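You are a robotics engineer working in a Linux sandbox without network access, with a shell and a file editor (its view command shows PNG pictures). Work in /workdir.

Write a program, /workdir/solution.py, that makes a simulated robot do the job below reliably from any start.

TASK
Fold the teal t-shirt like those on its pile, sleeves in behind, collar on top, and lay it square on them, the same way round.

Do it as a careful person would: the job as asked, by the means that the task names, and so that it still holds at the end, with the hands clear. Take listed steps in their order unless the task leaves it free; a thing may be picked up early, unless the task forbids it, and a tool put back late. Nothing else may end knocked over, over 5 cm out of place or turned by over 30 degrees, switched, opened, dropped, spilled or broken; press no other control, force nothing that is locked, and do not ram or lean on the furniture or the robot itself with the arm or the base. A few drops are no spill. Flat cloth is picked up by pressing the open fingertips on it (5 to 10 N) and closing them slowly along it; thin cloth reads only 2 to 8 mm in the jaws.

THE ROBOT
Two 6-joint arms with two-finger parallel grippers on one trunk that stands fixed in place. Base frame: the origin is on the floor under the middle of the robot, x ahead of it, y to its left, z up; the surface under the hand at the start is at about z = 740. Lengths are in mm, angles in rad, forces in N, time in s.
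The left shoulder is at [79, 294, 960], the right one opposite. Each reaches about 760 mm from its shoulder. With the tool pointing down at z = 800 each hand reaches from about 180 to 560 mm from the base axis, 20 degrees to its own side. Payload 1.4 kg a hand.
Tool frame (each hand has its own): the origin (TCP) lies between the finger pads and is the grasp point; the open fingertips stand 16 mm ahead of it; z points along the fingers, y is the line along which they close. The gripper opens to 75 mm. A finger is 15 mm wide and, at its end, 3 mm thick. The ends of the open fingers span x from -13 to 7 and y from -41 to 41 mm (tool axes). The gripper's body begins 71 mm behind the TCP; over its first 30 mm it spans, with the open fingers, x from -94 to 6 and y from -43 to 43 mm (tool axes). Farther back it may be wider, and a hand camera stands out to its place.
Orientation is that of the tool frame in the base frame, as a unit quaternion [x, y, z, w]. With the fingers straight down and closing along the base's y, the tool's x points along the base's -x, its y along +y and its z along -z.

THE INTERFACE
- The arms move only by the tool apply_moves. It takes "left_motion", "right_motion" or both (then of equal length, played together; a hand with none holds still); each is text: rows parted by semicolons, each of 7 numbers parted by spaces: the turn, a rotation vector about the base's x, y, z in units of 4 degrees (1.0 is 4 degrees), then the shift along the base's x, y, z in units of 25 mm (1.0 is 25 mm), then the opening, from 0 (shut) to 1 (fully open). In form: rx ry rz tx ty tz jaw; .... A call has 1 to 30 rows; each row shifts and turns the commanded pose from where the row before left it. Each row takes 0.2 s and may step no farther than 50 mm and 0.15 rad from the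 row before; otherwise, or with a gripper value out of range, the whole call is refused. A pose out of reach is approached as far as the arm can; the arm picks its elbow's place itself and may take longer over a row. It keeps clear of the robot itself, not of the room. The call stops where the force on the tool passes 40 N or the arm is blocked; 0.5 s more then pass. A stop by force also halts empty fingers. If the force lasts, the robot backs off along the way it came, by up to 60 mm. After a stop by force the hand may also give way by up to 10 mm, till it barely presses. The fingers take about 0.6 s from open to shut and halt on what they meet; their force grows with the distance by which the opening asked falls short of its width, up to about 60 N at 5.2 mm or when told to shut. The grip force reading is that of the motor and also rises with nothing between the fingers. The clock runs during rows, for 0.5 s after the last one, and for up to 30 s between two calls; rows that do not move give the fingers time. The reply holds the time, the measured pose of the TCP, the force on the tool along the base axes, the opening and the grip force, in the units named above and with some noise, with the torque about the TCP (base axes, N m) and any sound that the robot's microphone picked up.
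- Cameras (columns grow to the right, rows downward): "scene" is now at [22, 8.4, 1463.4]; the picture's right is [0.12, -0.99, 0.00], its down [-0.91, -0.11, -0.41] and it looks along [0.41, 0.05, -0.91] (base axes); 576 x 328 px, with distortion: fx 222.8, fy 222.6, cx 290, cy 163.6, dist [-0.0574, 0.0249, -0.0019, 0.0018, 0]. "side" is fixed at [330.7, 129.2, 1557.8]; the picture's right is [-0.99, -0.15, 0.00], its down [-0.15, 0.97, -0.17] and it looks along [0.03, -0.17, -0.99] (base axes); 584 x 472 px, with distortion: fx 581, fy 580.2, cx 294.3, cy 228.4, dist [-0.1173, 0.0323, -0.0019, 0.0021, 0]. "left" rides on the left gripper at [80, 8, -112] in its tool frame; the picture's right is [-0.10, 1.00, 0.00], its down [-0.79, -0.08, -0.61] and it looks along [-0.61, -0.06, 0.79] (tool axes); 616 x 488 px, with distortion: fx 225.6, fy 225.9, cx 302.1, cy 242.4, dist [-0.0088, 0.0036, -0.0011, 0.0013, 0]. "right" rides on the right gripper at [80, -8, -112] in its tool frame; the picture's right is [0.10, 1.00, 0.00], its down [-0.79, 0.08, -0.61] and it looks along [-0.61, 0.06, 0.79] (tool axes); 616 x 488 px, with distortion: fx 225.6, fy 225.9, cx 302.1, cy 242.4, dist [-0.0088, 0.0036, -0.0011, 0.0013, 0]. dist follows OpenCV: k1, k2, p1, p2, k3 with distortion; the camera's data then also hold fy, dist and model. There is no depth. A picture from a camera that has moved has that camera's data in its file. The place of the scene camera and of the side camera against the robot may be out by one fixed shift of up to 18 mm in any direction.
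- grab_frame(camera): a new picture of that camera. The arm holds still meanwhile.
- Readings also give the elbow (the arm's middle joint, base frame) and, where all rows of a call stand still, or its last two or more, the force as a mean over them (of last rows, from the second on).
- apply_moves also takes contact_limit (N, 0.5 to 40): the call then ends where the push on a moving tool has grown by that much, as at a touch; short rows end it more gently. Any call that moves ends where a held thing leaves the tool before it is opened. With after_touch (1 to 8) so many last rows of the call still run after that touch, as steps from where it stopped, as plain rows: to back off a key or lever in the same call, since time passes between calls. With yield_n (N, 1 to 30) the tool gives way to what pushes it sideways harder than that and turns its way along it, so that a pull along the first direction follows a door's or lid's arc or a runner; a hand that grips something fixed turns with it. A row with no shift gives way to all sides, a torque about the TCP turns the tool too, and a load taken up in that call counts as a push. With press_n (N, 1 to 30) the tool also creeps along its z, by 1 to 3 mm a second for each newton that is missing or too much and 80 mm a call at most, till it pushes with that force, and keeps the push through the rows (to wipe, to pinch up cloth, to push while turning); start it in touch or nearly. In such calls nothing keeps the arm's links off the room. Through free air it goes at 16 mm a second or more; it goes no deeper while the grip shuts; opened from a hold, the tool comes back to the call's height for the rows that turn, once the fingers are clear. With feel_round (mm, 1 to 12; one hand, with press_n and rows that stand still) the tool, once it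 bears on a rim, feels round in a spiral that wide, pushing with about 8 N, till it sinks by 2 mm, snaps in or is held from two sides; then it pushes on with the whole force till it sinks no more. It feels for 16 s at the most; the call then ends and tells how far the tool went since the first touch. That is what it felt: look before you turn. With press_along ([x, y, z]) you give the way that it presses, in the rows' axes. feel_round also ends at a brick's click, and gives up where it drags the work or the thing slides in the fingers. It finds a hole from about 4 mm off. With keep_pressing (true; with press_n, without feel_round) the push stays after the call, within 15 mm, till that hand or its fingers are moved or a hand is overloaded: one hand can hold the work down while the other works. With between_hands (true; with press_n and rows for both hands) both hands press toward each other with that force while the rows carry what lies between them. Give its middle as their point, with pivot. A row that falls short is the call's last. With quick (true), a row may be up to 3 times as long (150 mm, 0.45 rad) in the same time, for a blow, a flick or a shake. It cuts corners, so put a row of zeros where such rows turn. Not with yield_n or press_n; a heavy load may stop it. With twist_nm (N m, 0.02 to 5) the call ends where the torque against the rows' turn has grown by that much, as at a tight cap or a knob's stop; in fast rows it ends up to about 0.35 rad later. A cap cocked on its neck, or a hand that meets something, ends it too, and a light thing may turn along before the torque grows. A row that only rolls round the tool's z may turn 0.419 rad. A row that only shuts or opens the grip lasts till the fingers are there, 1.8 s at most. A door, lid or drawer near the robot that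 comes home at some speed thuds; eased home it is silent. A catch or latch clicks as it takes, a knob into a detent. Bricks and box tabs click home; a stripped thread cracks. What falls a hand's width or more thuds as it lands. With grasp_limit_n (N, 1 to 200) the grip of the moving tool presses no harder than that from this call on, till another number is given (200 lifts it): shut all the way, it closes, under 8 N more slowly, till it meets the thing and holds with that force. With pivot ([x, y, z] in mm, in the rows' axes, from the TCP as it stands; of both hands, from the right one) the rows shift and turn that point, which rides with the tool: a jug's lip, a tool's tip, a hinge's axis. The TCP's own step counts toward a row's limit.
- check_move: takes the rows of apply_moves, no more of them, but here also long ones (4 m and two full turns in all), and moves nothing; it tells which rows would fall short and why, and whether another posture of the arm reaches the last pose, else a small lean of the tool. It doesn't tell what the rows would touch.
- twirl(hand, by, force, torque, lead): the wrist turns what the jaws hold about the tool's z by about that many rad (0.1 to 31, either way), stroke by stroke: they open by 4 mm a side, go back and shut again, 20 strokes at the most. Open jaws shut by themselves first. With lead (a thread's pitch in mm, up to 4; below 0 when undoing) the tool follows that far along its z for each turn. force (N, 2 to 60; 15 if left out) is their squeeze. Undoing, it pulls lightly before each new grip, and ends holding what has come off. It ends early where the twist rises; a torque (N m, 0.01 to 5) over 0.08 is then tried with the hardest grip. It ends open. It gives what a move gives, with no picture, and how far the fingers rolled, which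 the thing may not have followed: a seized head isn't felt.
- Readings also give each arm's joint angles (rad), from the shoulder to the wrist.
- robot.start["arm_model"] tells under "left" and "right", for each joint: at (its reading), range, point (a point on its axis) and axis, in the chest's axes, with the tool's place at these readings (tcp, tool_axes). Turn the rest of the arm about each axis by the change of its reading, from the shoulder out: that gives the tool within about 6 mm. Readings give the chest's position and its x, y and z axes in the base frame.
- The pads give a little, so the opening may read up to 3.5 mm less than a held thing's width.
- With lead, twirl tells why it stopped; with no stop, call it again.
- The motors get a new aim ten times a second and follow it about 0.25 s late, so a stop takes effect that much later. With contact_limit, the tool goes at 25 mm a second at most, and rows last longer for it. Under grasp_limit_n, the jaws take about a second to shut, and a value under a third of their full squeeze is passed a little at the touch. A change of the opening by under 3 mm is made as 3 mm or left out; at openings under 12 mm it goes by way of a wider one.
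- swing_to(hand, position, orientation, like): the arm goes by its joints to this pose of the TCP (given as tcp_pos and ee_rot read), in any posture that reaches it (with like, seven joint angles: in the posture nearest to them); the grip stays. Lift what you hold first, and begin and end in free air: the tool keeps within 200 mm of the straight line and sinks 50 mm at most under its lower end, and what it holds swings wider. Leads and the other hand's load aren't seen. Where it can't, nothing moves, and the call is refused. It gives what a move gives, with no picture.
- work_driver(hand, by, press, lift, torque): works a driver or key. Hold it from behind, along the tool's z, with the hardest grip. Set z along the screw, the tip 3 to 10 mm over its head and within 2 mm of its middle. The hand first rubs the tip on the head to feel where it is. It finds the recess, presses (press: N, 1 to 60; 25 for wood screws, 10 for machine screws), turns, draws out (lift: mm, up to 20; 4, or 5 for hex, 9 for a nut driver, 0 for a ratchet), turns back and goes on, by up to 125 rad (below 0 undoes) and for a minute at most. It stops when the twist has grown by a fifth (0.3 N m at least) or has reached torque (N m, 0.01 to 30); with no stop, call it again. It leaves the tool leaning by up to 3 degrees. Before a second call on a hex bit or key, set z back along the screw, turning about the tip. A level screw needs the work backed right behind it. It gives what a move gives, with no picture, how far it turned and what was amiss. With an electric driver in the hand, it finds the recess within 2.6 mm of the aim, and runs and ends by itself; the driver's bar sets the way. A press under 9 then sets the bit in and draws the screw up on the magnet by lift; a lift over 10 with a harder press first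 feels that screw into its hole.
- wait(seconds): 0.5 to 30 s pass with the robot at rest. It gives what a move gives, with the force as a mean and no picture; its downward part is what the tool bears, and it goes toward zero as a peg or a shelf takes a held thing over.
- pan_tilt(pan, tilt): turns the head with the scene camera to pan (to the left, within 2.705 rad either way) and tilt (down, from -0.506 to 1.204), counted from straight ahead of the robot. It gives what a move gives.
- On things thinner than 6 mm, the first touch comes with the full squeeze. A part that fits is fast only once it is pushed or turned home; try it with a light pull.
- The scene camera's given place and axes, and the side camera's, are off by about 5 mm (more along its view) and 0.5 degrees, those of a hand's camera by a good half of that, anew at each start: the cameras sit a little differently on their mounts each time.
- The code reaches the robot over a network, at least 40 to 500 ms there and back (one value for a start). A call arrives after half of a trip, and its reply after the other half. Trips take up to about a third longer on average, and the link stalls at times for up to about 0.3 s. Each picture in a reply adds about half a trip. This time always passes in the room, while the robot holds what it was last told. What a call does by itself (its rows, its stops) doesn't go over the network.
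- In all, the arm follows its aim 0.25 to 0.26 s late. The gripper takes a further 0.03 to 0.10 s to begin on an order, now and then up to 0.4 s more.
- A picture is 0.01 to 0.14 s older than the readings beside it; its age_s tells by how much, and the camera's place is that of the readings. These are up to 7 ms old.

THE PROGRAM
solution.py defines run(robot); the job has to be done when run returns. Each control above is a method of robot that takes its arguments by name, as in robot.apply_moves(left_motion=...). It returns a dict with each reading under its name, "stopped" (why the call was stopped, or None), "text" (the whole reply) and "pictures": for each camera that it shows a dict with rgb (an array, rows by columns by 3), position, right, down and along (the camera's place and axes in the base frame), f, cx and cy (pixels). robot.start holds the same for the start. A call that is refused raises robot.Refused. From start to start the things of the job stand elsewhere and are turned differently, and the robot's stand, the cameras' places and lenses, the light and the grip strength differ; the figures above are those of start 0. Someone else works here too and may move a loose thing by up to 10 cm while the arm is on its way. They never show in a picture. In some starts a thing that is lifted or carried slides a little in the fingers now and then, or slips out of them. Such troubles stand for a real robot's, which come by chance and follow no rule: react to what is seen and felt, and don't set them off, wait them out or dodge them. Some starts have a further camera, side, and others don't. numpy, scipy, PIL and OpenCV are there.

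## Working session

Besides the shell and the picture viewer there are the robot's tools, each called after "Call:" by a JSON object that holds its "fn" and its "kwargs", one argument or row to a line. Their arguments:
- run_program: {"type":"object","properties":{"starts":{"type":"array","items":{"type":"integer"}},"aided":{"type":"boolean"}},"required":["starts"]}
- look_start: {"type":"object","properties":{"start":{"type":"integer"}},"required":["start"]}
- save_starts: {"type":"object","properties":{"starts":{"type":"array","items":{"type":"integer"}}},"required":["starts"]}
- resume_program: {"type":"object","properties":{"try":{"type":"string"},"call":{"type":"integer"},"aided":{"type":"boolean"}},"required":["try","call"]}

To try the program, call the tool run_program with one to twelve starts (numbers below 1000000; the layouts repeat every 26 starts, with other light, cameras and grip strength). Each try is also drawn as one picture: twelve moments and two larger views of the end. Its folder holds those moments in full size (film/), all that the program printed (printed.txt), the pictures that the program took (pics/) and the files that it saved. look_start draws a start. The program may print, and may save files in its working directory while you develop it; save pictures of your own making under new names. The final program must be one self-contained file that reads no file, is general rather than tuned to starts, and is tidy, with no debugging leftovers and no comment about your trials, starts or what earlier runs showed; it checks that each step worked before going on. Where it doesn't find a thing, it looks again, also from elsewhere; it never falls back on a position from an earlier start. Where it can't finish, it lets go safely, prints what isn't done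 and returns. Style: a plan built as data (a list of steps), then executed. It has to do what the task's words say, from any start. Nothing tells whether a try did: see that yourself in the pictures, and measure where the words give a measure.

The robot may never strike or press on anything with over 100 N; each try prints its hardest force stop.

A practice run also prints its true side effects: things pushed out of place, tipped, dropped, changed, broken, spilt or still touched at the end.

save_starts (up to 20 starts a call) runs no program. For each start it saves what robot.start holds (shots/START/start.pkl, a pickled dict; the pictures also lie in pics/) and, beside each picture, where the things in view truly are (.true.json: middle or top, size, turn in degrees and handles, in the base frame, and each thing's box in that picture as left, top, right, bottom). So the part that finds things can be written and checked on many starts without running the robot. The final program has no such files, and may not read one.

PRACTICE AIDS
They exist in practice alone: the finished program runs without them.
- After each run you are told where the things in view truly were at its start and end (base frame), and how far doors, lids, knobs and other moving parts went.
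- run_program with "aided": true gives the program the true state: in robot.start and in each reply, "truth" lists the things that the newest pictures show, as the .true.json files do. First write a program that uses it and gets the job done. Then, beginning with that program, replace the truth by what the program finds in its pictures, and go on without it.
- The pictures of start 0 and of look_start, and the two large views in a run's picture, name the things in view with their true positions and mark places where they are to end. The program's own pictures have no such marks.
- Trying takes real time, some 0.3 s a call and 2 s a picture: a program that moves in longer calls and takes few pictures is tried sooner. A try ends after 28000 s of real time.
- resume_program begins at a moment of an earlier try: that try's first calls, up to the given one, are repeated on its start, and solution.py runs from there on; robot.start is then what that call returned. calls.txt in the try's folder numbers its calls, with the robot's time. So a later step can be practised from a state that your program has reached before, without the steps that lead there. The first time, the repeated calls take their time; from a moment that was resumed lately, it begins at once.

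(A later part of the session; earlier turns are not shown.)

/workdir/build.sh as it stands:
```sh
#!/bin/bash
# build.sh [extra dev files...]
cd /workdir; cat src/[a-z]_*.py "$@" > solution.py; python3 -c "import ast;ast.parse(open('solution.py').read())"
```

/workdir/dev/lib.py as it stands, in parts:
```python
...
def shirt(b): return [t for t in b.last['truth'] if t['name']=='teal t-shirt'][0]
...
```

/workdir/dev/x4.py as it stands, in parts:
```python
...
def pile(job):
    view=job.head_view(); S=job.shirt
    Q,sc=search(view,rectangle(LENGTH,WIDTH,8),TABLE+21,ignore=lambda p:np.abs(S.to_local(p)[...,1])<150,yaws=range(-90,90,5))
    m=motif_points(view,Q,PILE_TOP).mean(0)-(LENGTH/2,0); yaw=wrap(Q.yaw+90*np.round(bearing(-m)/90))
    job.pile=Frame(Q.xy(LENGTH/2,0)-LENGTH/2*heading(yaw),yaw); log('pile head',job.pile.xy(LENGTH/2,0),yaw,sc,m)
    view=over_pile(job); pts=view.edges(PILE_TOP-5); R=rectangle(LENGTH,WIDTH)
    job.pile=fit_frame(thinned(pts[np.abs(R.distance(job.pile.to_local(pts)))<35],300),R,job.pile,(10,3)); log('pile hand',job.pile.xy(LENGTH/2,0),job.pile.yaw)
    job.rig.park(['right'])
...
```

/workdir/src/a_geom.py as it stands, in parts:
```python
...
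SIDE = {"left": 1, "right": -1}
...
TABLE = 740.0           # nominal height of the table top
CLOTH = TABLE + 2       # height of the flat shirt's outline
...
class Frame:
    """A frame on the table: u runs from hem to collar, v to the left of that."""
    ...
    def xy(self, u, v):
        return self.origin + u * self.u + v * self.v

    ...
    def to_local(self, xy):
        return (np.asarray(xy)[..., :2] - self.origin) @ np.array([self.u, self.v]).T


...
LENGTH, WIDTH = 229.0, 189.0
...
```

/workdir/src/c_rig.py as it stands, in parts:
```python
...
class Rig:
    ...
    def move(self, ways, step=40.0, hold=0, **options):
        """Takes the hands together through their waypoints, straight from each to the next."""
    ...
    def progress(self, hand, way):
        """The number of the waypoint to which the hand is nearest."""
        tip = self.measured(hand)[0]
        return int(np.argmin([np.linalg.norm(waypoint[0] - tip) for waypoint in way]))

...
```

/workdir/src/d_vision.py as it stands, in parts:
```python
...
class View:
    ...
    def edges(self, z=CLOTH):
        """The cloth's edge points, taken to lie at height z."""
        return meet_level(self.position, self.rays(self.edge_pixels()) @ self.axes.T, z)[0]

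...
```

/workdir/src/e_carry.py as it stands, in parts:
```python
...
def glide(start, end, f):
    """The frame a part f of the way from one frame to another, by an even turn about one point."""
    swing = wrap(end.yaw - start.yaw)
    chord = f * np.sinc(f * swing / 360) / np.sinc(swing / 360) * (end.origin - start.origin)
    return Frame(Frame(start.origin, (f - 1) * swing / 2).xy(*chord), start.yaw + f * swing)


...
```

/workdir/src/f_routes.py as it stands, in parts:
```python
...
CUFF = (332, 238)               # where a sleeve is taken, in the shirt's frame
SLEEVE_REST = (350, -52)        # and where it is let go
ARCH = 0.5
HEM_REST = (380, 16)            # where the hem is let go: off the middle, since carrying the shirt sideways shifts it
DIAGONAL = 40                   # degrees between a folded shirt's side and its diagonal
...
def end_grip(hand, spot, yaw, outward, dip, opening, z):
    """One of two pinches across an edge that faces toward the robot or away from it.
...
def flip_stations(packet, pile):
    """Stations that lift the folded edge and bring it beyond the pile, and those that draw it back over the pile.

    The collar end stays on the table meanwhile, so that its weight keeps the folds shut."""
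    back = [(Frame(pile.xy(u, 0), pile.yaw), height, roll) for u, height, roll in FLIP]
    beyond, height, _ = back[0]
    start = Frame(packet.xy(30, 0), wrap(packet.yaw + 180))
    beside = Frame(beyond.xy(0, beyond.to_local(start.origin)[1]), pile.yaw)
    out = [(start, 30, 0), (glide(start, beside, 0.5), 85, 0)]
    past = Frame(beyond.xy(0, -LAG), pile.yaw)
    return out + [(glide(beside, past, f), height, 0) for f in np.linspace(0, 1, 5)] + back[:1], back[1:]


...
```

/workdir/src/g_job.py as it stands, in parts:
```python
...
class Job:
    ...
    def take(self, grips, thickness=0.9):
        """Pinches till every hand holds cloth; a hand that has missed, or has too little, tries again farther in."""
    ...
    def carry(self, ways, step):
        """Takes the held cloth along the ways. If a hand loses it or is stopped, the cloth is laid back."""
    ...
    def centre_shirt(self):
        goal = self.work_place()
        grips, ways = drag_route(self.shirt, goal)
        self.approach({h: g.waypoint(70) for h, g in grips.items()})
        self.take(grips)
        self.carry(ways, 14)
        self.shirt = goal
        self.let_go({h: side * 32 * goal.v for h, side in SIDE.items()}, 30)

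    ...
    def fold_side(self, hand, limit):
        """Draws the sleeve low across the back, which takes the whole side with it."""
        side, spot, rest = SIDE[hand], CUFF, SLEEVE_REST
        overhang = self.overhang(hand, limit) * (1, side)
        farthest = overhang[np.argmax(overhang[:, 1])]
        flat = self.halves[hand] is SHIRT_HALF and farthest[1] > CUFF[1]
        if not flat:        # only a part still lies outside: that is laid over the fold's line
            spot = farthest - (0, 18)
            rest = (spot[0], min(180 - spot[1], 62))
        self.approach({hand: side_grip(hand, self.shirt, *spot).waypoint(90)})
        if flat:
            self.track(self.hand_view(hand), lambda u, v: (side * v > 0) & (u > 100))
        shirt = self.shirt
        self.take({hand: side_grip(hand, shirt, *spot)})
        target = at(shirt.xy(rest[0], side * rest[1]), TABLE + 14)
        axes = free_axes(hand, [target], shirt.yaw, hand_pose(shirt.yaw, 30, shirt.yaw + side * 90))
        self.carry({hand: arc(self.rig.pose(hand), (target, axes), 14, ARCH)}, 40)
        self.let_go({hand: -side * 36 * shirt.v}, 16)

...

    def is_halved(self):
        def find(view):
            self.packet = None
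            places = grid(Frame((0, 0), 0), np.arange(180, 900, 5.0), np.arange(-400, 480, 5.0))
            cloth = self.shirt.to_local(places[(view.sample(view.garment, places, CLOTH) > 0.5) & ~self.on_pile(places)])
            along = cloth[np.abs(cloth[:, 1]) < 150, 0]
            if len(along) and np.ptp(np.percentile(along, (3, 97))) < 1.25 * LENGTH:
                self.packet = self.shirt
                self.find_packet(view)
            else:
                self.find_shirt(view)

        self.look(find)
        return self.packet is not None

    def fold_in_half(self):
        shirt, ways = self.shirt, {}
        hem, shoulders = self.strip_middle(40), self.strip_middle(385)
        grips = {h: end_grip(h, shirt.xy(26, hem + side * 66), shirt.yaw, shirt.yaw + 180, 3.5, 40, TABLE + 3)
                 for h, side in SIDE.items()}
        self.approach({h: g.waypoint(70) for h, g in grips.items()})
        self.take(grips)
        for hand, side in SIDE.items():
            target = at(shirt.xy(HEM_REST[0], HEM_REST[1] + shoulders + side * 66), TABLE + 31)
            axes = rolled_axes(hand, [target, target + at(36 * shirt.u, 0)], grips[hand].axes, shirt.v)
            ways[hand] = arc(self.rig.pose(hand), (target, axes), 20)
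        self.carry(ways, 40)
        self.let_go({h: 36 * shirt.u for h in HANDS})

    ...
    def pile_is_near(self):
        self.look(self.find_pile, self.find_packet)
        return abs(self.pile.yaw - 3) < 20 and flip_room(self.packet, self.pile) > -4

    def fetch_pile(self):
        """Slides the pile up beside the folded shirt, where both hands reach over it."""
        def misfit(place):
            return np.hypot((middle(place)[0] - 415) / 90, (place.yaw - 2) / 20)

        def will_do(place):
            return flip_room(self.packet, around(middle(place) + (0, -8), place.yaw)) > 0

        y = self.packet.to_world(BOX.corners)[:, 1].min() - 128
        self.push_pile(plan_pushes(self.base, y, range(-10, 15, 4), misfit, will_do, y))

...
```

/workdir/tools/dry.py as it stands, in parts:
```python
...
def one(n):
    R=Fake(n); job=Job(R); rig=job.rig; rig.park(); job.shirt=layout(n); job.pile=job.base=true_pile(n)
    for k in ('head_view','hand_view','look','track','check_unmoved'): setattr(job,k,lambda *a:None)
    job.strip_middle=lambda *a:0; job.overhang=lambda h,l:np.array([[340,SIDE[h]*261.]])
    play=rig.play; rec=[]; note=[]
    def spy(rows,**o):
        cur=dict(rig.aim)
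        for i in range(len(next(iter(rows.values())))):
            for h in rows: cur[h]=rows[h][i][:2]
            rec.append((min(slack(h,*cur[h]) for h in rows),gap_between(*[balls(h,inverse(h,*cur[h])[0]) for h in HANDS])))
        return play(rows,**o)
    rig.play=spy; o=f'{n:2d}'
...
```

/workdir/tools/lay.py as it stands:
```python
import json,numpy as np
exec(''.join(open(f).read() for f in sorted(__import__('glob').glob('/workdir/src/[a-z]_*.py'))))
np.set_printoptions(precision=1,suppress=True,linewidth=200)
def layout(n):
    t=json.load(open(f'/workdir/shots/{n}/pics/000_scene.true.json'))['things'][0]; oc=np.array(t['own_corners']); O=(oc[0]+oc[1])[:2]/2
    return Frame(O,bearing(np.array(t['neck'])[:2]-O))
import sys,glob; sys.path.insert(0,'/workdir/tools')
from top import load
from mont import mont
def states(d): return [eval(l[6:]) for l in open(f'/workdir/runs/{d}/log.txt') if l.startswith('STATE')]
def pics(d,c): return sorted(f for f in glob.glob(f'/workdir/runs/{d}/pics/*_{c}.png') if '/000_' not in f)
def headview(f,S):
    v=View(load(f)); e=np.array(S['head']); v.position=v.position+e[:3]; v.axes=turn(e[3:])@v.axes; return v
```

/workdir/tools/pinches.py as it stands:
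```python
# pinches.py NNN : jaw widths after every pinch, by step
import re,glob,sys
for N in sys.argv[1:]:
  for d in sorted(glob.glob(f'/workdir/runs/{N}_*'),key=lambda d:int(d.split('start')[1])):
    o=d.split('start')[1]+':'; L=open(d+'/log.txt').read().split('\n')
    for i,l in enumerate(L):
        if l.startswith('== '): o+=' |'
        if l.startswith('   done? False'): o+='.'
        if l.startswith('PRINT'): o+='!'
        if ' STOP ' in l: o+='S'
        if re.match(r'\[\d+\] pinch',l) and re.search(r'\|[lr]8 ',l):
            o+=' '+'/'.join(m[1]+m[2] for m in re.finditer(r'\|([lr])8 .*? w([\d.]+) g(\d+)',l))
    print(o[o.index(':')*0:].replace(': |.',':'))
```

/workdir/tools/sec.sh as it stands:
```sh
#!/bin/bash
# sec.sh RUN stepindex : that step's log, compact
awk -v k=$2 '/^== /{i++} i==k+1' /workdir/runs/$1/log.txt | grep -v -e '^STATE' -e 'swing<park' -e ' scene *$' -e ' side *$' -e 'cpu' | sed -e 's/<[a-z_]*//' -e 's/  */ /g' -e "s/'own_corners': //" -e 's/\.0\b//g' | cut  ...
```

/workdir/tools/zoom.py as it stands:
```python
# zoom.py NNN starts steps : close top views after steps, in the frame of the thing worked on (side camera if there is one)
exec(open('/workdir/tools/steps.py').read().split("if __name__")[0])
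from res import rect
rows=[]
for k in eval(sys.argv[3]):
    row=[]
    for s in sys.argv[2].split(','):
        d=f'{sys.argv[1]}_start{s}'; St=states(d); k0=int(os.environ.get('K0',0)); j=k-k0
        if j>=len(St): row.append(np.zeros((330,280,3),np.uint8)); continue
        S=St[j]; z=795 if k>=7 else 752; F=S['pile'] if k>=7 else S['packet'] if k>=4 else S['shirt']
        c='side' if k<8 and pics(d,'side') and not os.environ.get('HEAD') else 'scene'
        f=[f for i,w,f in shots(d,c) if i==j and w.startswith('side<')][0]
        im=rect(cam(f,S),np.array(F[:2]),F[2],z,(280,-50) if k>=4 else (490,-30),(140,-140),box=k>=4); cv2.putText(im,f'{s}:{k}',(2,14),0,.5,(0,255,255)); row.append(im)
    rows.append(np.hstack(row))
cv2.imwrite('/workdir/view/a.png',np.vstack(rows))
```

View /workdir/view/a.png

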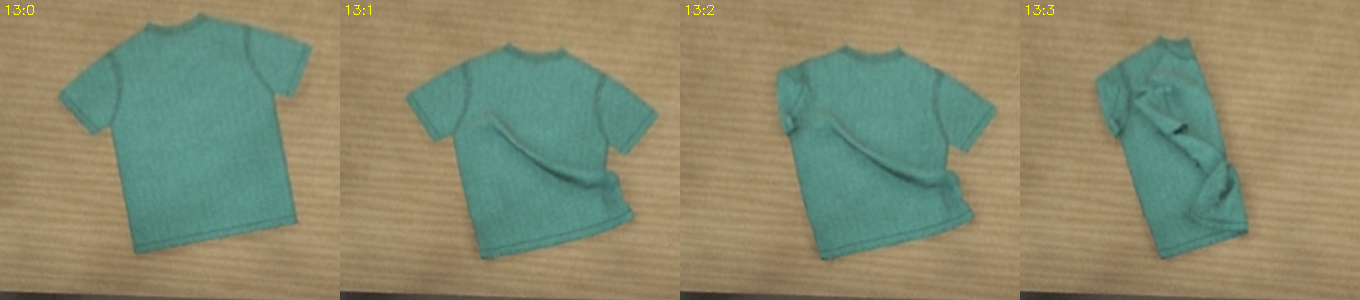

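```bash
cd /workdir && python3 - <<'E'
import re
p='src/f_routes.py'; s=open(p).read()
s=s.replace("SLEEVE_REST = (350, -52)        # and where it is let go\nARCH = 0.5\nHEM_REST = (380, 16) ","SLEEVE_REST = (366, -52)        # and where it is let go\nHEM_REST = (380, 8)  ")
s=s.replace("""    The hands lean apart, though not so far that a camera would come down on the pile; to reach farther they toe in.\"\"\"""","""    The hands lean apart, though not so far that a camera would come down on the pile.
    To reach farther they toe in.\"\"\"""")
s=s.replace("""    beside = Frame(beyond.xy(0, beyond.to_local(start.origin)[1]), pile.yaw)
""","""    askew = WIDTH / 2 * max(0, np.sin(np.radians(pile.yaw - start.yaw)))    # so far a trailing corner juts toward the pile
    beside = Frame(beyond.xy(askew, beyond.to_local(start.origin)[1]), pile.yaw)
""")
open(p,'w').write(s)
p='src/g_job.py'; s=open(p).read()
s=s.replace("14, ARCH)","14)")
s=s.replace("""        self.take(grips)
        self.carry(ways, 14)
        self.shirt = goal
""","""        self.take(grips)
        self.rig.move(ways, step=14)
        self.shirt = glide(self.shirt, goal, self.rig.progress("left", ways["left"]) / (len(ways["left"]) - 1))
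""")
s=s.replace("""    def is_halved(self):""","""    def hem_edge(self, v):
        \"\"\"The u at which the cloth begins, at a given v.\"\"\"
        along, across = self.shirt.to_local(self.view.edges(CLOTH + 2)).T
        near = along[(np.abs(across - v) < 10) & (along > -40) & (along < 90)]
        return np.percentile(near, 40) if len(near) else 0.0

    def is_halved(self):""")
s=s.replace("""        grips = {h: end_grip(h, shirt.xy(26, hem + side * 66), shirt.yaw, shirt.yaw + 180, 3.5, 40, TABLE + 3)
                 for h, side in SIDE.items()}
""","""        edge = {h: self.hem_edge(hem + side * 66) for h, side in SIDE.items()}
        grips = {h: end_grip(h, shirt.xy(edge[h] + 26, hem + side * 66), shirt.yaw, shirt.yaw + 180, 3.5, 40, TABLE + 3)
                 for h, side in SIDE.items()}
""")
s=s.replace("shirt.xy(HEM_REST[0], HEM_REST[1]","shirt.xy(HEM_REST[0] - edge[hand], HEM_REST[1]")
s=s.replace("abs(self.pile.yaw - 3) < 20","abs(self.pile.yaw) < 16").replace("(place.yaw - 2) / 20","place.yaw / 16").replace("range(-10, 15, 4)","range(-10, 11, 4)")
open(p,'w').write(s)
E
sed -i 's/job.strip_middle=lambda \*a:0;/job.strip_middle=job.hem_edge=lambda *a:0;/' tools/dry.py; ./build.sh; time python3 tools/dry.py | cut -d'|' -f1,7-
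```

```text
 0 |-6 513 (513 -476 -27 w25)(502 -544 8 w10)(489 -455 8 w15)(451 -153 6 w73) |0 82  |0 313 (479 -216 42 w75)(526 -268 42 w75)(558 -350 0 w25)(546 -399 -27 w19)
 1 |0 543 (380 -305 -17 w75)(406 -153 -2 w75) |1 82  |1 344 (396 -222 -14 w75)(398 -489 15 w75)
 2 |0 536 (414 -417 14 w37)(385 -151 -2 w75) |0 87  |-1 315 (422 -502 14 w75)
 3 |3 524 (336 -151 -6 w75) |-2 83  |-2 287 (376 -456 21 w75)
 4 |2 533 (352 -151 -2 w75) |-1 82  |27 294 (352 -499 2 w75)
 5 |8 547 (467 -151 10 w75) |0 88  |3 359 (457 -446 -14 w75)
 6 |27 545 (446 -148 2 w75) |1 88  |2 339 (424 -301 -19 w75)
 7 |1 546 (498 -337 18 w37)(458 -151 6 w75) |0 88  |2 324 (479 -217 30 w75)(498 -425 -20 w75)
 8 |0 539 (411 -150 -2 w75) |0 88  |7 320 (455 -389 23 w75)
 9 |27 547 (460 -151 10 w75) |0 88  |3 359 (422 -406 -27 w75)
10 |1 547 (508 -379 10 w37)(467 -151 10 w73) |0 88  |0 346 (500 -468 2 w75)
11 |-3 541 (344 -311 -30 w75)(390 -151 -2 w75) |-0 81  |2 325 (356 -286 -26 w75)(327 -494 10 w75)
12 |1 546 (477 -478 0 w37)(463 -151 6 w73) |0 88  |1 360 (456 -566 -8 w75)
13 |0 546 (516 -442 14 w15)(496 -354 11 w25)(464 -151 6 w75) |0 88  |5 359 (474 -240 7 w11)(522 -531 11 w75)
14 |7 526 (333 -151 -2 w75) |0 81  |1 268 (338 -221 10 w75)(398 -492 15 w75)
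15 |27 545 (454 -151 2 w75) |2 88  |4 341 (427 -408 -14 w75)
16 |1 539 (397 -151 -2 w75) |0 81  |10 320 (391 -522 0 w75)
17 |27 544 (419 -151 2 w75) |0 88  |1 325 (381 -487 -15 w75)
18 |-5 546 (435 -515 -12 w15)(454 -151 6 w75) |1 88  |3 358 (454 -291 -6 w75)(438 -585 0 w75)
19 |23 534 (374 -151 -2 w75) |-2 88  |27 305 (403 -380 16 w75)
20 |0 529 (546 -517 -21 w25)(551 -429 14 w13)(520 -344 26 w19)(487 -261 17 w37)(464 -151 6 w75) |1 88  |1 321 (492 -214 42 w75)(575 -327 30 w75)(587 -414 -13 w15)
21 |27 545 (430 -151 2 w75) |1 88  |9 355 (397 -352 -21 w75)
22 |0 545 (444 -153 2 w75) |0 82  |10 357 (460 -399 5 w75)
23 |0 547 (507 -378 10 w25)(467 -151 10 w73) |0 88  |3 345 (523 -467 10 w75)
24 |27 533 (356 -151 -2 w75) |-2 82  |27 296 (360 -378 4 w75)
25 |27 547 (464 -151 10 w75) |0 88  |2 359 (427 -429 -25 w75)
real	0m23.785s
user	0m46.227s
sys	0m0.166s
```

```bash
cd /workdir && ./build.sh dev/hook.py
```

```text
(no output)
```

Call:
{"fn": "run_program", "kwargs": {
  "starts": [11,12,14,15,16,17,19,21,22,23,24,25],
  "aided": true
}}

```text
start 11: the program ran to its end; ended at 261 s after 183 calls; force stops 0; side effects: none; picture: runs/043_start11/film.png
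truly, at the start (base frame, mm): teal t-shirt middle [472.0, 37.0, 742.0], its own corners (two of the hem, then the upper outer ends) [[230.0, -113.0, 742.0], [253.0, 219.0, 742.0], [604.0, 281.0, 743.0], [569.0, -223.0, 743.0]], the middle of its top edge [674.0, 23.0, 742.0], 100% lying open; folded teal t-shirt middle [325.0, -495.0, 771.0], turned -72.0 degrees; folded teal t-shirt middle [334.0, -484.0, 750.0], turned -74.0 degrees
truly, at the end (base frame, mm): teal t-shirt middle [492.0, 58.0, 748.0], its own corners (two of the hem, then the upper outer ends) [[275.0, 4.0, 746.0], [292.0, 99.0, 745.0], [623.0, 20.0, 755.0], [617.0, 116.0, 762.0]], the middle of its top edge [685.0, 58.0, 742.0], 46% lying open; folded teal t-shirt middle [325.0, -495.0, 771.0], turned -72.0 degrees; folded teal t-shirt middle [334.0, -484.0, 750.0], turned -74.0 degrees
fold the hem up to the collar: the fingers get no hold of the cloth
fold the hem up to the collar: the fingers get no hold of the cloth
fold the hem up to the collar: the fingers get no hold of the cloth
fold the hem up to the collar: the fingers get no hold of the cloth
FAILED fold the hem up to the collar

start 12: the program ran to its end; ended at 382 s after 218 calls; force stops 0; side effects: tee pile was pushed out of place; picture: runs/043_start12/film.png
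truly, at the start (base frame, mm): teal t-shirt middle [452.0, -47.0, 742.0], its own corners (two of the hem, then the upper outer ends) [[229.0, -225.0, 742.0], [212.0, 108.0, 742.0], [554.0, 211.0, 743.0], [580.0, -293.0, 743.0]], the middle of its top edge [655.0, -36.0, 742.0], 100% lying open; folded teal t-shirt middle [463.0, -567.0, 771.0], turned -108.0 degrees
truly, at the end (base frame, mm): teal t-shirt middle [417.0, 66.0, 752.0], its own corners (two of the hem, then the upper outer ends) [[334.0, 128.0, 756.0], [325.0, 33.0, 763.0], [400.0, 138.0, 750.0], [365.0, 14.0, 750.0]], the middle of its top edge [316.0, 110.0, 742.0], 25% lying open
lay the shirt on the pile: the fingers get no hold of the cloth
lay the shirt on the pile: the fingers get no hold of the cloth
lay the shirt on the pile: the fingers get no hold of the cloth
FAILED lay the shirt on the pile

start 14: the program ran to its end; ended at 262 s after 160 calls; force stops 0; side effects: none; picture: runs/043_start14/film.png
truly, at the start (base frame, mm): teal t-shirt middle [449.0, -36.0, 742.0], its own corners (two of the hem, then the upper outer ends) [[194.0, -164.0, 742.0], [246.0, 165.0, 742.0], [602.0, 195.0, 743.0], [523.0, -303.0, 743.0]], the middle of its top edge [649.0, -68.0, 742.0], 100% lying open; folded teal t-shirt middle [397.0, -492.0, 771.0], turned -67.0 degrees; folded teal t-shirt middle [405.0, -485.0, 750.0], turned -69.0 degrees
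truly, at the end (base frame, mm): teal t-shirt middle [399.0, -485.0, 796.0], its own corners (two of the hem, then the upper outer ends) [[467.0, -414.0, 789.0], [485.0, -504.0, 787.0], [427.0, -426.0, 798.0], [459.0, -520.0, 798.0]], the middle of its top edge [511.0, -456.0, 783.0], 27% lying open; folded teal t-shirt middle [416.0, -477.0, 771.0], turned -82.0 degrees; folded teal t-shirt middle [428.0, -470.0, 750.0], turned -82.0 degrees

start 15: the program ran to its end; ended at 263 s after 156 calls; force stops 0; side effects: none; picture: runs/043_start15/film.png
truly, at the start (base frame, mm): teal t-shirt middle [437.0, 110.0, 742.0], its own corners (two of the hem, then the upper outer ends) [[255.0, -110.0, 742.0], [171.0, 212.0, 742.0], [484.0, 383.0, 743.0], [612.0, -105.0, 743.0]], the middle of its top edge [633.0, 161.0, 742.0], 100% lying open; folded teal t-shirt middle [427.0, -409.0, 771.0], turned -104.0 degrees
truly, at the end (base frame, mm): teal t-shirt middle [416.0, -379.0, 797.0], its own corners (two of the hem, then the upper outer ends) [[510.0, -396.0, 785.0], [470.0, -438.0, 787.0], [475.0, -343.0, 794.0], [428.0, -456.0, 799.0]], the middle of its top edge [525.0, -417.0, 783.0], 26% lying open; folded teal t-shirt middle [425.0, -398.0, 771.0], turned -109.0 degrees; folded teal t-shirt middle [431.0, -400.0, 750.0], turned -110.0 degrees

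start 16: the program ran to its end; ended at 356 s after 222 calls; force stops 0; side effects: tee pile was pushed out of place; picture: runs/043_start16/film.png
truly, at the start (base frame, mm): teal t-shirt middle [532.0, -125.0, 742.0], its own corners (two of the hem, then the upper outer ends) [[338.0, -334.0, 742.0], [272.0, -8.0, 742.0], [594.0, 145.0, 743.0], [695.0, -349.0, 743.0]], the middle of its top edge [731.0, -84.0, 742.0], 100% lying open; folded teal t-shirt middle [391.0, -522.0, 771.0], turned -90.0 degrees; folded teal t-shirt middle [401.0, -519.0, 750.0], turned -92.0 degrees
truly, at the end (base frame, mm): teal t-shirt middle [291.0, 25.0, 751.0], its own corners (two of the hem, then the upper outer ends) [[212.0, -13.0, 753.0], [328.0, -83.0, 742.0], [209.0, 23.0, 752.0], [267.0, -49.0, 759.0]], the middle of its top edge [192.0, -54.0, 742.0], 32% lying open
lay the shirt on the pile: the fingers get no hold of the cloth
lay the shirt on the pile: the fingers get no hold of the cloth
lay the shirt on the pile: the fingers get no hold of the cloth
FAILED lay the shirt on the pile

start 17: the program ran to its end; ended at 379 s after 208 calls; force stops 0; side effects: none; picture: runs/043_start17/film.png
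truly, at the start (base frame, mm): teal t-shirt middle [463.0, 31.0, 742.0], its own corners (two of the hem, then the upper outer ends) [[287.0, -193.0, 742.0], [194.0, 126.0, 742.0], [503.0, 305.0, 743.0], [643.0, -180.0, 743.0]], the middle of its top edge [658.0, 87.0, 742.0], 100% lying open; folded teal t-shirt middle [381.0, -488.0, 771.0], turned -105.0 degrees; folded teal t-shirt middle [390.0, -487.0, 750.0], turned -108.0 degrees
truly, at the end (base frame, mm): teal t-shirt middle [379.0, -465.0, 794.0], its own corners (two of the hem, then the upper outer ends) [[473.0, -479.0, 783.0], [425.0, -541.0, 785.0], [453.0, -433.0, 800.0], [402.0, -541.0, 802.0]], the middle of its top edge [488.0, -514.0, 783.0], 28% lying open; folded teal t-shirt middle [393.0, -455.0, 771.0], turned -115.0 degrees; folded teal t-shirt middle [399.0, -456.0, 750.0], turned -115.0 degrees
slide the pile back: the right hand cannot get to its place
FAILED slide the pile back

start 19: the program ran to its end; ended at 332 s after 181 calls; force stops 3, the hardest at 40 N; side effects: none; picture: runs/043_start19/film.png
truly, at the start (base frame, mm): teal t-shirt middle [482.0, 102.0, 742.0], its own corners (two of the hem, then the upper outer ends) [[334.0, -143.0, 742.0], [203.0, 163.0, 742.0], [488.0, 379.0, 743.0], [687.0, -85.0, 743.0]], the middle of its top edge [668.0, 182.0, 742.0], 100% lying open; folded teal t-shirt middle [403.0, -380.0, 771.0], turned -74.0 degrees; folded teal t-shirt middle [413.0, -368.0, 750.0], turned -77.0 degrees
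truly, at the end (base frame, mm): teal t-shirt middle [392.0, -377.0, 794.0], its own corners (two of the hem, then the upper outer ends) [[475.0, -301.0, 787.0], [478.0, -420.0, 793.0], [430.0, -315.0, 800.0], [438.0, -447.0, 792.0]], the middle of its top edge [510.0, -370.0, 783.0], 27% lying open; folded teal t-shirt middle [413.0, -373.0, 771.0], turned -83.0 degrees; folded teal t-shirt middle [420.0, -366.0, 750.0], turned -81.0 degrees

start 21: the program ran to its end; ended at 379 s after 232 calls; force stops 0; side effects: none; picture: runs/043_start21/film.png
truly, at the start (base frame, mm): teal t-shirt middle [506.0, 104.0, 742.0], its own corners (two of the hem, then the upper outer ends) [[248.0, -17.0, 742.0], [309.0, 310.0, 742.0], [665.0, 331.0, 743.0], [572.0, -165.0, 743.0]], the middle of its top edge [705.0, 67.0, 742.0], 100% lying open; folded teal t-shirt middle [397.0, -353.0, 771.0], turned -111.0 degrees; folded teal t-shirt middle [406.0, -350.0, 750.0], turned -113.0 degrees
truly, at the end (base frame, mm): teal t-shirt middle [418.0, -334.0, 794.0], its own corners (two of the hem, then the upper outer ends) [[513.0, -357.0, 789.0], [352.0, -441.0, 772.0], [516.0, -309.0, 791.0], [452.0, -404.0, 783.0]], the middle of its top edge [537.0, -379.0, 765.0], 31% lying open; folded teal t-shirt middle [405.0, -351.0, 771.0], turned -126.0 degrees; folded teal t-shirt middle [412.0, -347.0, 750.0], turned -124.0 degrees
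lay the shirt on the pile: the fingers get no hold of the cloth
lay the shirt on the pile: the fingers get no hold of the cloth

start 22: the program ran to its end; ended at 317 s after 167 calls; force stops 0; side effects: none; picture: runs/043_start22/film.png
truly, at the start (base frame, mm): teal t-shirt middle [450.0, 110.0, 742.0], its own corners (two of the hem, then the upper outer ends) [[271.0, -112.0, 742.0], [182.0, 209.0, 742.0], [493.0, 384.0, 743.0], [628.0, -103.0, 743.0]], the middle of its top edge [645.0, 164.0, 742.0], 100% lying open; folded teal t-shirt middle [460.0, -399.0, 771.0], turned -85.0 degrees; folded teal t-shirt middle [472.0, -392.0, 750.0], turned -87.0 degrees
truly, at the end (base frame, mm): teal t-shirt middle [448.0, -385.0, 796.0], its own corners (two of the hem, then the upper outer ends) [[547.0, -335.0, 789.0], [520.0, -416.0, 793.0], [496.0, -317.0, 802.0], [498.0, -440.0, 791.0]], the middle of its top edge [556.0, -378.0, 783.0], 27% lying open; folded teal t-shirt middle [460.0, -391.0, 771.0], turned -93.0 degrees; folded teal t-shirt middle [469.0, -393.0, 750.0], turned -93.0 degrees

start 23: the program ran to its end; ended at 416 s after 243 calls; force stops 0; side effects: tee pile was pushed out of place; picture: runs/043_start23/film.png
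truly, at the start (base frame, mm): teal t-shirt middle [508.0, -28.0, 742.0], its own corners (two of the hem, then the upper outer ends) [[231.0, -98.0, 742.0], [353.0, 211.0, 742.0], [707.0, 164.0, 743.0], [522.0, -305.0, 743.0]], the middle of its top edge [696.0, -103.0, 742.0], 100% lying open; folded teal t-shirt middle [523.0, -467.0, 771.0], turned -80.0 degrees; folded teal t-shirt middle [534.0, -455.0, 750.0], turned -82.0 degrees
truly, at the end (base frame, mm): teal t-shirt middle [335.0, 70.0, 752.0], its own corners (two of the hem, then the upper outer ends) [[231.0, 131.0, 755.0], [341.0, -18.0, 746.0], [247.0, 107.0, 746.0], [297.0, -4.0, 756.0]], the middle of its top edge [216.0, 33.0, 742.0], 30% lying open
lay the shirt on the pile: the fingers get no hold of the cloth
lay the shirt on the pile: the fingers get no hold of the cloth
lay the shirt on the pile: the fingers get no hold of the cloth
FAILED lay the shirt on the pile

start 24: the program ran to its end; ended at 264 s after 150 calls; force stops 0; side effects: none; picture: runs/043_start24/film.png
truly, at the start (base frame, mm): teal t-shirt middle [460.0, -55.0, 742.0], its own corners (two of the hem, then the upper outer ends) [[236.0, -230.0, 742.0], [222.0, 102.0, 742.0], [565.0, 202.0, 743.0], [585.0, -302.0, 743.0]], the middle of its top edge [663.0, -46.0, 742.0], 100% lying open; folded teal t-shirt middle [360.0, -378.0, 771.0], turned -86.0 degrees; folded teal t-shirt middle [372.0, -371.0, 750.0], turned -89.0 degrees
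truly, at the end (base frame, mm): teal t-shirt middle [350.0, -378.0, 794.0], its own corners (two of the hem, then the upper outer ends) [[455.0, -286.0, 799.0], [402.0, -447.0, 789.0], [401.0, -345.0, 790.0], [377.0, -416.0, 799.0]], the middle of its top edge [468.0, -394.0, 783.0], 29% lying open; folded teal t-shirt middle [364.0, -370.0, 771.0], turned -96.0 degrees; folded teal t-shirt middle [375.0, -374.0, 750.0], turned -95.0 degrees

start 25: the program ran to its end; ended at 300 s after 161 calls; force stops 0; side effects: none; picture: runs/043_start25/film.png
truly, at the start (base frame, mm): teal t-shirt middle [448.0, 12.0, 742.0], its own corners (two of the hem, then the upper outer ends) [[186.0, -101.0, 742.0], [258.0, 224.0, 742.0], [615.0, 233.0, 743.0], [505.0, -260.0, 743.0]], the middle of its top edge [646.0, -32.0, 742.0], 100% lying open; folded teal t-shirt middle [428.0, -429.0, 771.0], turned -115.0 degrees; folded teal t-shirt middle [437.0, -425.0, 750.0], turned -118.0 degrees
truly, at the end (base frame, mm): teal t-shirt middle [419.0, -413.0, 795.0], its own corners (two of the hem, then the upper outer ends) [[516.0, -405.0, 788.0], [455.0, -510.0, 788.0], [488.0, -379.0, 804.0], [449.0, -472.0, 796.0]], the middle of its top edge [527.0, -459.0, 783.0], 28% lying open; folded teal t-shirt middle [430.0, -416.0, 771.0], turned -118.0 degrees; folded teal t-shirt middle [435.0, -416.0, 750.0], turned -118.0 degrees
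```

```bash
cd /workdir && python3 tools/pinches.py 043; tools/sec.sh 043_start12 7 230 | head -24;  tools/sec.sh 043_start11 4 230 | head -20
```

```text
11: | |. l1.6 |. r2.9 |. l4.3/r0.0 r0.0 r0.0 r0.0!. l0.0/r3.1 l0.0 l0.0 l0.0!. l2.9/r0.0 r0.0 r0.0 r0.0!. l4.3/r0.0 r0.0 r0.0 r0.0!.
12: |. l2.7/r2.5 |. l1.3 |. r1.9 |. l4.6/r4.6 |. l7.6 |... |. l0.0/r6.1 l0.0 l0.0 l0.0!. l0.0/r5.9 l0.0 l0.0 l0.0!. l0.0/r6.7 l0.0 l0.0 l0.0!.
14: |. l2.7/r2.6 |. l1.5 |. r1.4 |. l3.7/r5.0 |. l6.7 |. |. l2.0/r7.0 l2.8 l3.2 |.
15: |. l2.2/r2.8 |. l1.6 |. r1.9 |. l4.0/r2.8 |. l6.8 |. |. l7.4/r2.8 r1.9 r2.2 |.
16: |. l2.1/r3.0 |. l1.2. l1.6 |. r1.6 |. l0.0/r2.5 l4.8 |. l1.2 |. |. l1.6/r1.6 l0.0/r0.0 l0.0/r0.0 l0.0/r0.0!. l0.9/r0.0 l0.0/r0.0 l0.0/r0.0 l0.0/r0.0!. l1.6/r0.0 l0.0/r0.0 l0.0/r1.6 l0.0!.
17: |. l4.0/r3.8 |. l0.6 l2.3. l3.1 |. r2.1 |. l4.4/r3.8 |. l7.6 |. |. l3.4/r7.3 l6.5 |......!.
19: |. l4.2/r4.2. l2.1/r2.1 |. l1.3. l4.4 |. r2.9 |. l6.3/r4.0 |. l4.8 |.S |. l6.9/r7.8 |.S.S.
21: |. l2.2/r2.2 |. l1.8. l0.0 l3.2 |. r1.4 |. l2.2/r3.2 |. l6.1 |. |. l0.0/r5.8 l0.0 l0.0 l0.0!. l0.0/r3.2 l0.0/r2.2 l0.0/r2.2 l0.0!. l0.0/r2.2 l0.0/r2.5 l0.0/r2.2 l1.8 |.
22: |. l2.5/r2.9 |. l1.7. l4.6 |. r1.7 |. l6.1/r3.2 |. l7.8 |. |. l2.1/r6.8 l2.1 l5.5 |.
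23: |. l2.6/r2.6 |. l2.3. l2.1 |. r2.6 |. l1.8/r2.3 |. l0.0 l0.0 l0.0 l1.0 |... |. l1.8/r0.0 l0.0/r0.0 l0.0/r0.0 l0.0/r0.0!. l1.8/r0.0 l1.8/r0.0 l1.8/r0.0 r0.0!. l1.8/r0.0 l1.8/r0.0 l1.8/r0.0 r0.0!.
24: |. l2.8/r2.5 |. l2.0 |. r2.5 |. l4.1/r2.5 |. l7.0 |. |. l7.0/r7.6 |..
25: |. l1.9/r2.2 |. l1.2 |. r1.6 |. l5.6/r4.7 |. l7.1 |.. |. l5.6/r7.8 |..
== lay the shirt on the pile
 done? False
 est shirt [256. -17.] -1; packet [531. 59.] -192; pile [ 445. -168.] 14; base [ 458. -166.] 12; home [ 476. -566.] -21
 truth {[[344, 127, 756], [333, 36, 762], [410, 138, 750], [376, 14, 750]], 'neck': [327, 109, 742], 'top_z': 778}
[132] swing t=236 |l23 [537 135 813] e[-3 1 -4] F[ 2 -1 0] w54 g0 |r23 [509 -4 819] e[-2 2 2] F[-2 -1 -0] w53.8 g0
[134] pinch t=238 |l1 [538 134 778] e[-2 0 -1] F[ 2 -1 -0] w54 g0 |r1 [509 -6 781] e[-1 0 2] F[ 1 -0 1] w53.8 g0
[135] pinch t=239 |l2 [536 135 753] e[-3 1 -3] F[ 1 -0 1] w54 g0 |r2 [510 -5 756] e[-0 1 0] F[-0 -0 1] w53.8 g0
[136] pinch t=240 |l4 [536 135 744] e[ -3 1 -12] F[2 0 6] w53.8 g0 |r4 [511 -5 746] e[ 1 1 -10] F[-3 -3 4] w53.8 g0
[137] pinch t=243 |l8 [530 132 741] e[ 15 0 -14] F[4 0 7] w0 g43 A4 q[0.29, 1, 0, 1.23, 0.72, 1.15, -1.23] want[-0.29, 0.99, 1.18, 0.85, -0.43, 1.21] |r8 [496 2 747] e[10 3 -9] F[ 0 -2 8] w6.1 g11
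[138] take t=244 |l4 [512 134 765] e[-3 2 -6] F[ 1 -1 -1] w30 g0
[139] pinch t=246 |l1 [532 135 775] e[-1 1 -3] F[-1 1 0] w54 g0
[140] pinch t=247 |l2 [530 136 753] e[-3 3 -3] F[-0 -0 0] w54 g0
[141] pinch t=249 |l4 [531 136 744] e[ -3 2 -12] F[-2 1 8] w53.8 g0
[142] pinch t=251 |l8 [531 133 741] e[ 22 0 -14] F[4 2 8] w0 g43 A6 q[0.29, 1, 0, 1.22, 0.72, 1.14, -1.23] want[-0.3, 0.99, 1.19, 0.86, -0.44, 1.21]
[143] take t=253 |l4 [507 137 763] e[-2 5 -7] F[ 0 1 -1] w30 g0
[144] pinch t=254 |l1 [523 136 775] e[-2 3 -4] F[-2 0 -1] w54 g0
[145] pinch t=255 |l2 [522 137 752] e[-3 3 -4] F[-0 -0 1] w54 g0
[146] pinch t=257 |l4 [522 136 744] e[ -3 3 -12] F[-2 1 6] w53.8 g0
[147] pinch t=259 |l8 [519 134 741] e[ 19 2 -14] F[1 3 4] w0 g38 A5 q[0.29, 1, 0, 1.24, 0.75, 1.13, -1.23] want[-0.3, 0.98, 1.2, 0.88, -0.45, 1.21]
[148] take t=261 |l4 [499 134 765] e[-2 3 -5] F[ 1 -0 -0] w30 g0
[149] pinch t=262 |l1 [516 136 776] e[-1 3 -3] F[-1 1 0] w54 g0
[150] pinch t=264 |l2 [515 136 753] e[-2 3 -3] F[1 1 1] w54 g0
[151] pinch t=265 |l4 [515 136 745] e[ -2 3 -11] F[-2 1 8] w53.8 g0
[152] pinch t=268 |l8 [515 132 741] e[ 22 1 -14] F[4 2 6] w0 g43 A6 q[0.29, 1, 0, 1.24, 0.76, 1.13, -1.22] want[-0.3, 0.98, 1.21, 0.9, -0.46, 1.21]
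== fold the hem up to the collar
 done? False
 est shirt [253. 27.] 5; pile [ 320. -497.] 16; base [ 324. -496.] 14
 truth {[[271, -2, 748], [275, 108, 745], [624, 20, 755], [619, 116, 762]], 'neck': [686, 58, 742], 'top_z': 769}
 truth pile [325, -495, 771] 18
 truth pile [334, -484, 750] 16
[66] swing t=84 |l25 [256 96 812] e[-1 2 -4] F[ 1 1 -0] w40.4 g0 |r25 [262 -38 811] e[-2 -1 -5] F[2 1 0] w39.8 g0
[68] pinch t=85 |l1 [257 95 774] e[-0 1 -4] F[-0 -1 1] w40.4 g0 |r1 [264 -37 774] e[-0 1 -4] F[0 0 1] w39.8 g0
[69] pinch t=86 |l2 [258 95 752] e[ 1 1 -2] F[-0 -0 2] w40.4 g0 |r2 [265 -37 751] e[ 1 1 -4] F[ 0 -0 0] w39.8 g0
[70] pinch t=87 |l4 [259 94 750] e[ 1 0 -5] F[-2 2 10] w40.2 g0 |r4 [264 -37 744] e[ -1 1 -11] F[-2 -4 15] w39.8 g0
[71] pinch t=89 |l8 [275 94 752] e[-1 -2 -3] F[-3 -0 7] w4.3 g7 |r8 [277 -36 743] e[ -5 -0 -12] F[-5 -3 12] w0 g42
[72] take t=91 |r4 [282 -35 771] e[ 0 1 -1] F[ 0 -1 -1] w30 g0
[73] pinch t=92 |r1 [271 -36 777] e[-0 2 -1] F[ 0 -0 -1] w40 g0
[74] pinch t=92 |r2 [271 -36 756] e[1 1 1] F[-0 -1 1] w40 g0
[75] pinch t=94 |r4 [271 -35 745] e[ 0 2 -10] F[-0 -1 7] w40 g0
[76] pinch t=96 |r8 [285 -35 744] e[ -3 1 -11] F[-2 -1 2] w0 g42
[77] take t=97 |r4 [288 -34 773] e[-0 1 0] F[ 0 -0 -0] w30 g0
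[78] pinch t=99 |r1 [279 -35 778] e[1 2 0] F[1 0 0] w40 g0
[79] pinch t=100 |r2 [279 -35 757] e[-0 1 2] F[ 0 -1 1] w40 g0
[80] pinch t=101 |r4 [278 -35 746] e[-0 2 -9] F[-0 -3 10] w40 g0
```

```bash
cd /workdir && python3 tools/zoom.py 043 11,12,16,21,23,14,15,22 '[3]' && cp view/a.png /tmp/a1.png && python3 tools/zoom.py 043 11,12,16,21,23,14,15,22 '[4,6]' && python3 -c "
import cv2,numpy as np
a=cv2.imread('/tmp/a1.png');b=cv2.imread('view/a.png');im=np.vstack([a,b]);k=.62;cv2.imwrite('view/a.png',cv2.resize(im,None,fx=k,fy=k,interpolation=cv2.INTER_AREA))"
```

```text
Traceback (most recent call last):
  File "/workdir/tools/zoom.py", line 13, in <module>
    im=rect(cam(f,S),np.array(F[:2]),F[2],z,(280,-50) if k>=4 else (490,-30),(140,-140),box=k>=4); cv2.putText(im,f'{s}:{k}',(2,14),0,.5,(0,255,255)); row.append(im)
                              ~^^^^
TypeError: 'NoneType' object is not subscriptable
```

View /workdir/view/a.png

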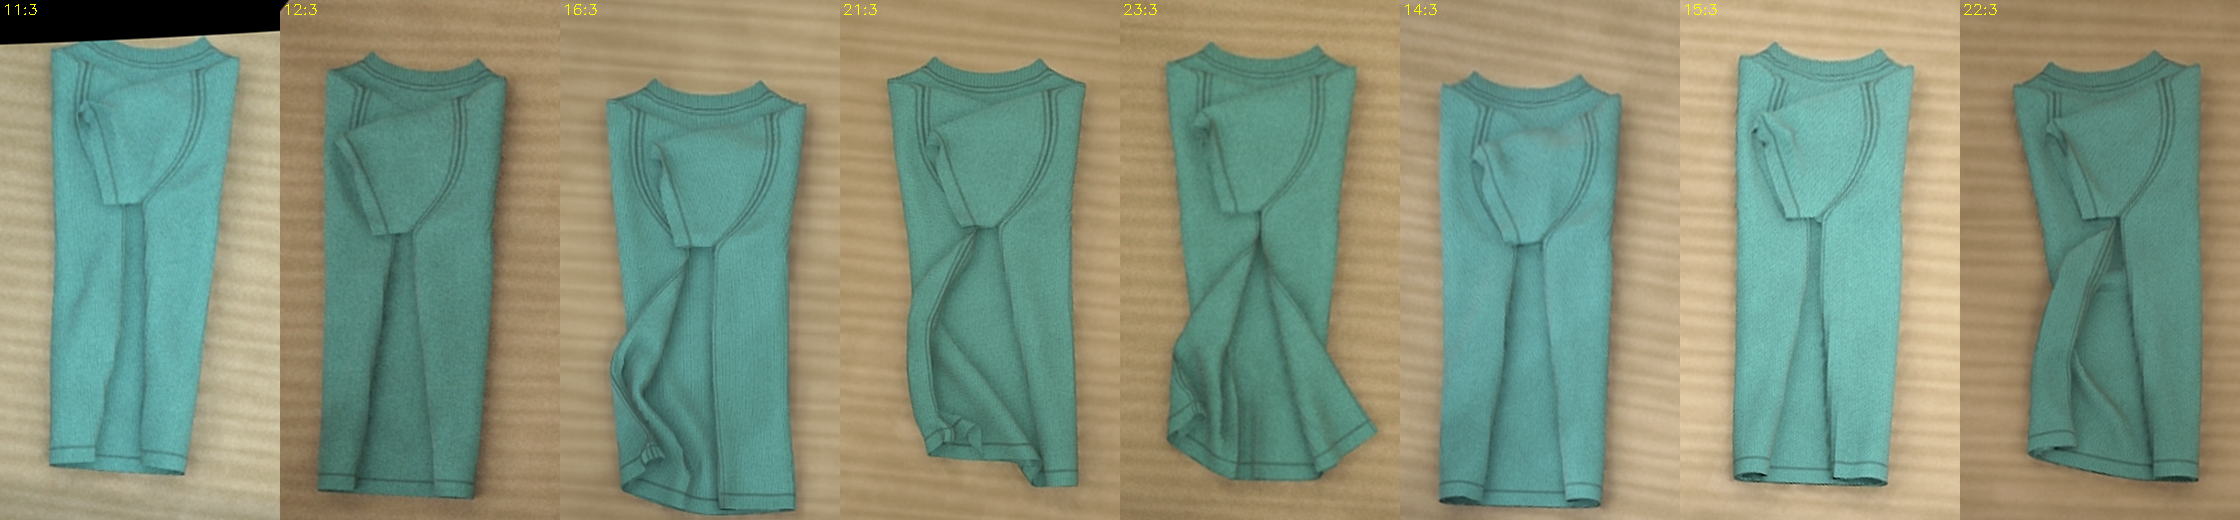

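```bash
cd /workdir && ls dev; for f in dev/x1[0-3].py; do echo "--- $f"; head -c 1300 $f; done; ls -d runs/04[01]* | tr '\n' ' '
```

```text
S0.py
arm.py
base.py
cal.pkl
e1.py
e2.py
e3.py
e4.py
e5.py
fake.py
hook.py
kin.py
lib.py
log.txt
mkall.py
mkres.py
old2_e_job.py
old_e_job.py
prim.py
v.py
which.py
x1.py
x10.py
x11.py
x12.py
x13.py
x14.py
x2.py
x3.py
x4.py
x5.py
x6.py
x7.py
x8.py
x9.py
--- dev/x10.py
def snap(job,tag):
    ims=[]
    for c in ('left','right','side'):
        try: p=job.rig.picture(c)
        except Exception: continue
        im=np.asarray(p['rgb'])[:,:,::-1]
        cv2.imwrite(f'snap_{tag}_{c}.png',im)
    T=job.rig.robot.r.wait(seconds=0.5); job.rig.robot.n+=1
    for t in T.get('truth',[]):
        if t['name']=='teal t-shirt' and 'own_corners' in t: log('   SNAP',tag,*['(%4.0f%5.0f%4.0f)'%(*job.pile.to_local(np.array(p)),p[2]-740) for p in t['own_corners']+[t['neck']]])
def lay_on_pile(self):
    grips = edge_grips(self.packet)
    out, back = (edge_ways(grips, stations) for stations in flip_stations(self.packet, self.pile))
    snap(self,'0')
    self.approach({h: g.waypoint(70) for h, g in grips.items()})
    self.take(grips)
    part=lambda W,a,b:{h:w[a:b] for h,w in W.items()}
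    self.rig.move(part(out,0,3),step=16); snap(self,'1')
    self.rig.move(part(out,3,5),step=16); snap(self,'2')
    self.rig.move(part(out,5,99),step=16); snap(self,'3')
    self.rig.move(part(back,0,2),step=14); snap(self,'4')
    self.rig.move(part(back,2,4),step=14); snap(self,'5')
    self.rig.move(part(back,4,99),step=14); snap(self,'6')
    self.laid = True
    self.let_go({h: -33 * self.pile.u for h in HANDS})
PLAN[7]=PLAN[7]._replace(act=lay_on_pile)
def run(robot):
 --- dev/x11.py
def run(robot):
    n=which_pile(robot); dev_run(robot,PLAN[6:8],SS[n])
--- dev/x12.py
CORNER, CORNER_REST = (28, 146), (34, 16)
def fold_over(self, hand, spot, rest, z):
    side, shirt = SIDE[hand], self.shirt
    self.take({hand: side_grip(hand, shirt, *spot)})
    target = at(shirt.xy(rest[0], side * rest[1]), TABLE + z)
    axes = free_axes(hand, [target], shirt.yaw, hand_pose(shirt.yaw, 30, shirt.yaw + side * 90))
    self.carry({hand: arc(self.rig.pose(hand), (target, axes), 14)}, 40)
    self.let_go({hand: -side * 36 * shirt.v}, 16)
def fold_side(self, hand):
    side, spot, rest = SIDE[hand], CUFF, SLEEVE_REST
    overhang = self.overhang(hand) * (1, side)
    farthest = overhang[np.argmax(overhang[:, 1])]
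    flat = self.halves[hand] is SHIRT_HALF and farthest[1] > CUFF[1]
    if not flat:
        spot = farthest - (0, 18)
        rest = (spot[0], 180 - spot[1])
    else:
        self.approach({hand: side_grip(hand, self.shirt, *CORNER).waypoint(90)})
        self.track(self.hand_view(hand), lambda u, v: (side * v > -50) & (u < 300))
        fold_over(self, hand, CORNER, CORNER_REST, 12)
        self.view = self.head_view()
        cv2.imwrite(f'corner_{hand}.png', cv2.remap(self.view.rgb[:,:,::-1].astype(np.uint8), *np.moveaxis(self.view.pixels(np.dstack([grid(self.shirt,np.arange(480,-30,-2.),np.arange(280,-280,-2.)),np.full((255,280),745.)])).astype(np--- dev/x13.py
CORNER, CORNER_REST = (26, 147), (30, 22)
def side_grip2(hand, side, shirt, u, v, opening=36, lean=0):
    spot = shirt.xy(u, side * v)
    outside = spot + side * opening / 2 * shirt.v
    axes = level_axes(hand, [at(spot, TABLE), at(outside, TABLE + 90)], shirt.yaw, lean)
    return Grip(spot, shirt.yaw + side * 90, axes, opening)
def side_plan(hand, shirt):
    side=SIDE[hand]
    grips={hand: side_grip2(hand, side, shirt, *CUFF), OTHER[hand]: side_grip2(OTHER[hand], side, shirt, *CORNER)}
    ends={}
    for h,rest,z in ((hand,SLEEVE_REST,14),(OTHER[hand],CORNER_REST,13)):
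        target = at(shirt.xy(rest[0], side * rest[1]), TABLE + z)
        ends[h]=(target, free_axes(h, [target], shirt.yaw, hand_pose(shirt.yaw, 30, shirt.yaw + side * 90)))
    return grips, ends
_old=Job.fold_side
def fold_side(self, hand):
    side = SIDE[hand]
    overhang = self.overhang(hand) * (1, side)
    farthest = overhang[np.argmax(overhang[:, 1])]
    if not (self.halves[hand] is SHIRT_HALF and farthest[1] > CUFF[1]): return _old(self, hand)
    self.approach({h: g.waypoint(90) for h,g in side_plan(hand,self.shirt)[0].items()})
    self.track(self.hand_view(hand), lambda u, v: (side * v > 0) & (u > 100))
    grips, ends = side_plan(hand, self.shirt)
    self.take(grips)
    self.carry({h: arc(runs/040_start0 runs/040_start10 runs/040_start13 runs/040_start18 runs/040_start2 runs/040_start20 runs/040_start3 runs/040_start4 runs/040_start5 runs/040_start6 runs/040_start7 runs/040_start8 
```

```bash
cd /workdir && ls runs/*/corner_*.png | tr '\n' ' '; ls -d runs/03[5-9]* | tr '\n' ' '; sed -n 22,40p dev/x12.py | cut -c1-200
```

```text
runs/039_start1/corner_left.png runs/039_start13/corner_left.png runs/039_start20/corner_left.png runs/039_start20/corner_right.png runs/039_start3/corner_left.png runs/039_start6/corner_left.png runs/039_start9/corner_left.png runs/039_start9/corner_right.png runs/035_start3 runs/036_start9 runs/037_start13 runs/038_start1 runs/039_start1 runs/039_start13 runs/039_start20 runs/039_start3 runs/039_start6 runs/039_start9         cv2.imwrite(f'corner_{hand}.png', cv2.remap(self.view.rgb[:,:,::-1].astype(np.uint8), *np.moveaxis(self.view.pixels(np.dstack([grid(self.shirt,np.arange(480,-30,-2.),np.arange(280,-280,-2.)),n
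    self.approach({hand: side_grip(hand, self.shirt, *spot).waypoint(90)})
    if flat:
        self.track(self.hand_view(hand), lambda u, v: (side * v > 0) & (u > 245))
    fold_over(self, hand, spot, rest, 14)
PLAN[2]=PLAN[2]._replace(act=fold_side); PLAN[3]=PLAN[3]._replace(act=fold_side)
def run(robot): dev_run(robot,PLAN[:5])
```

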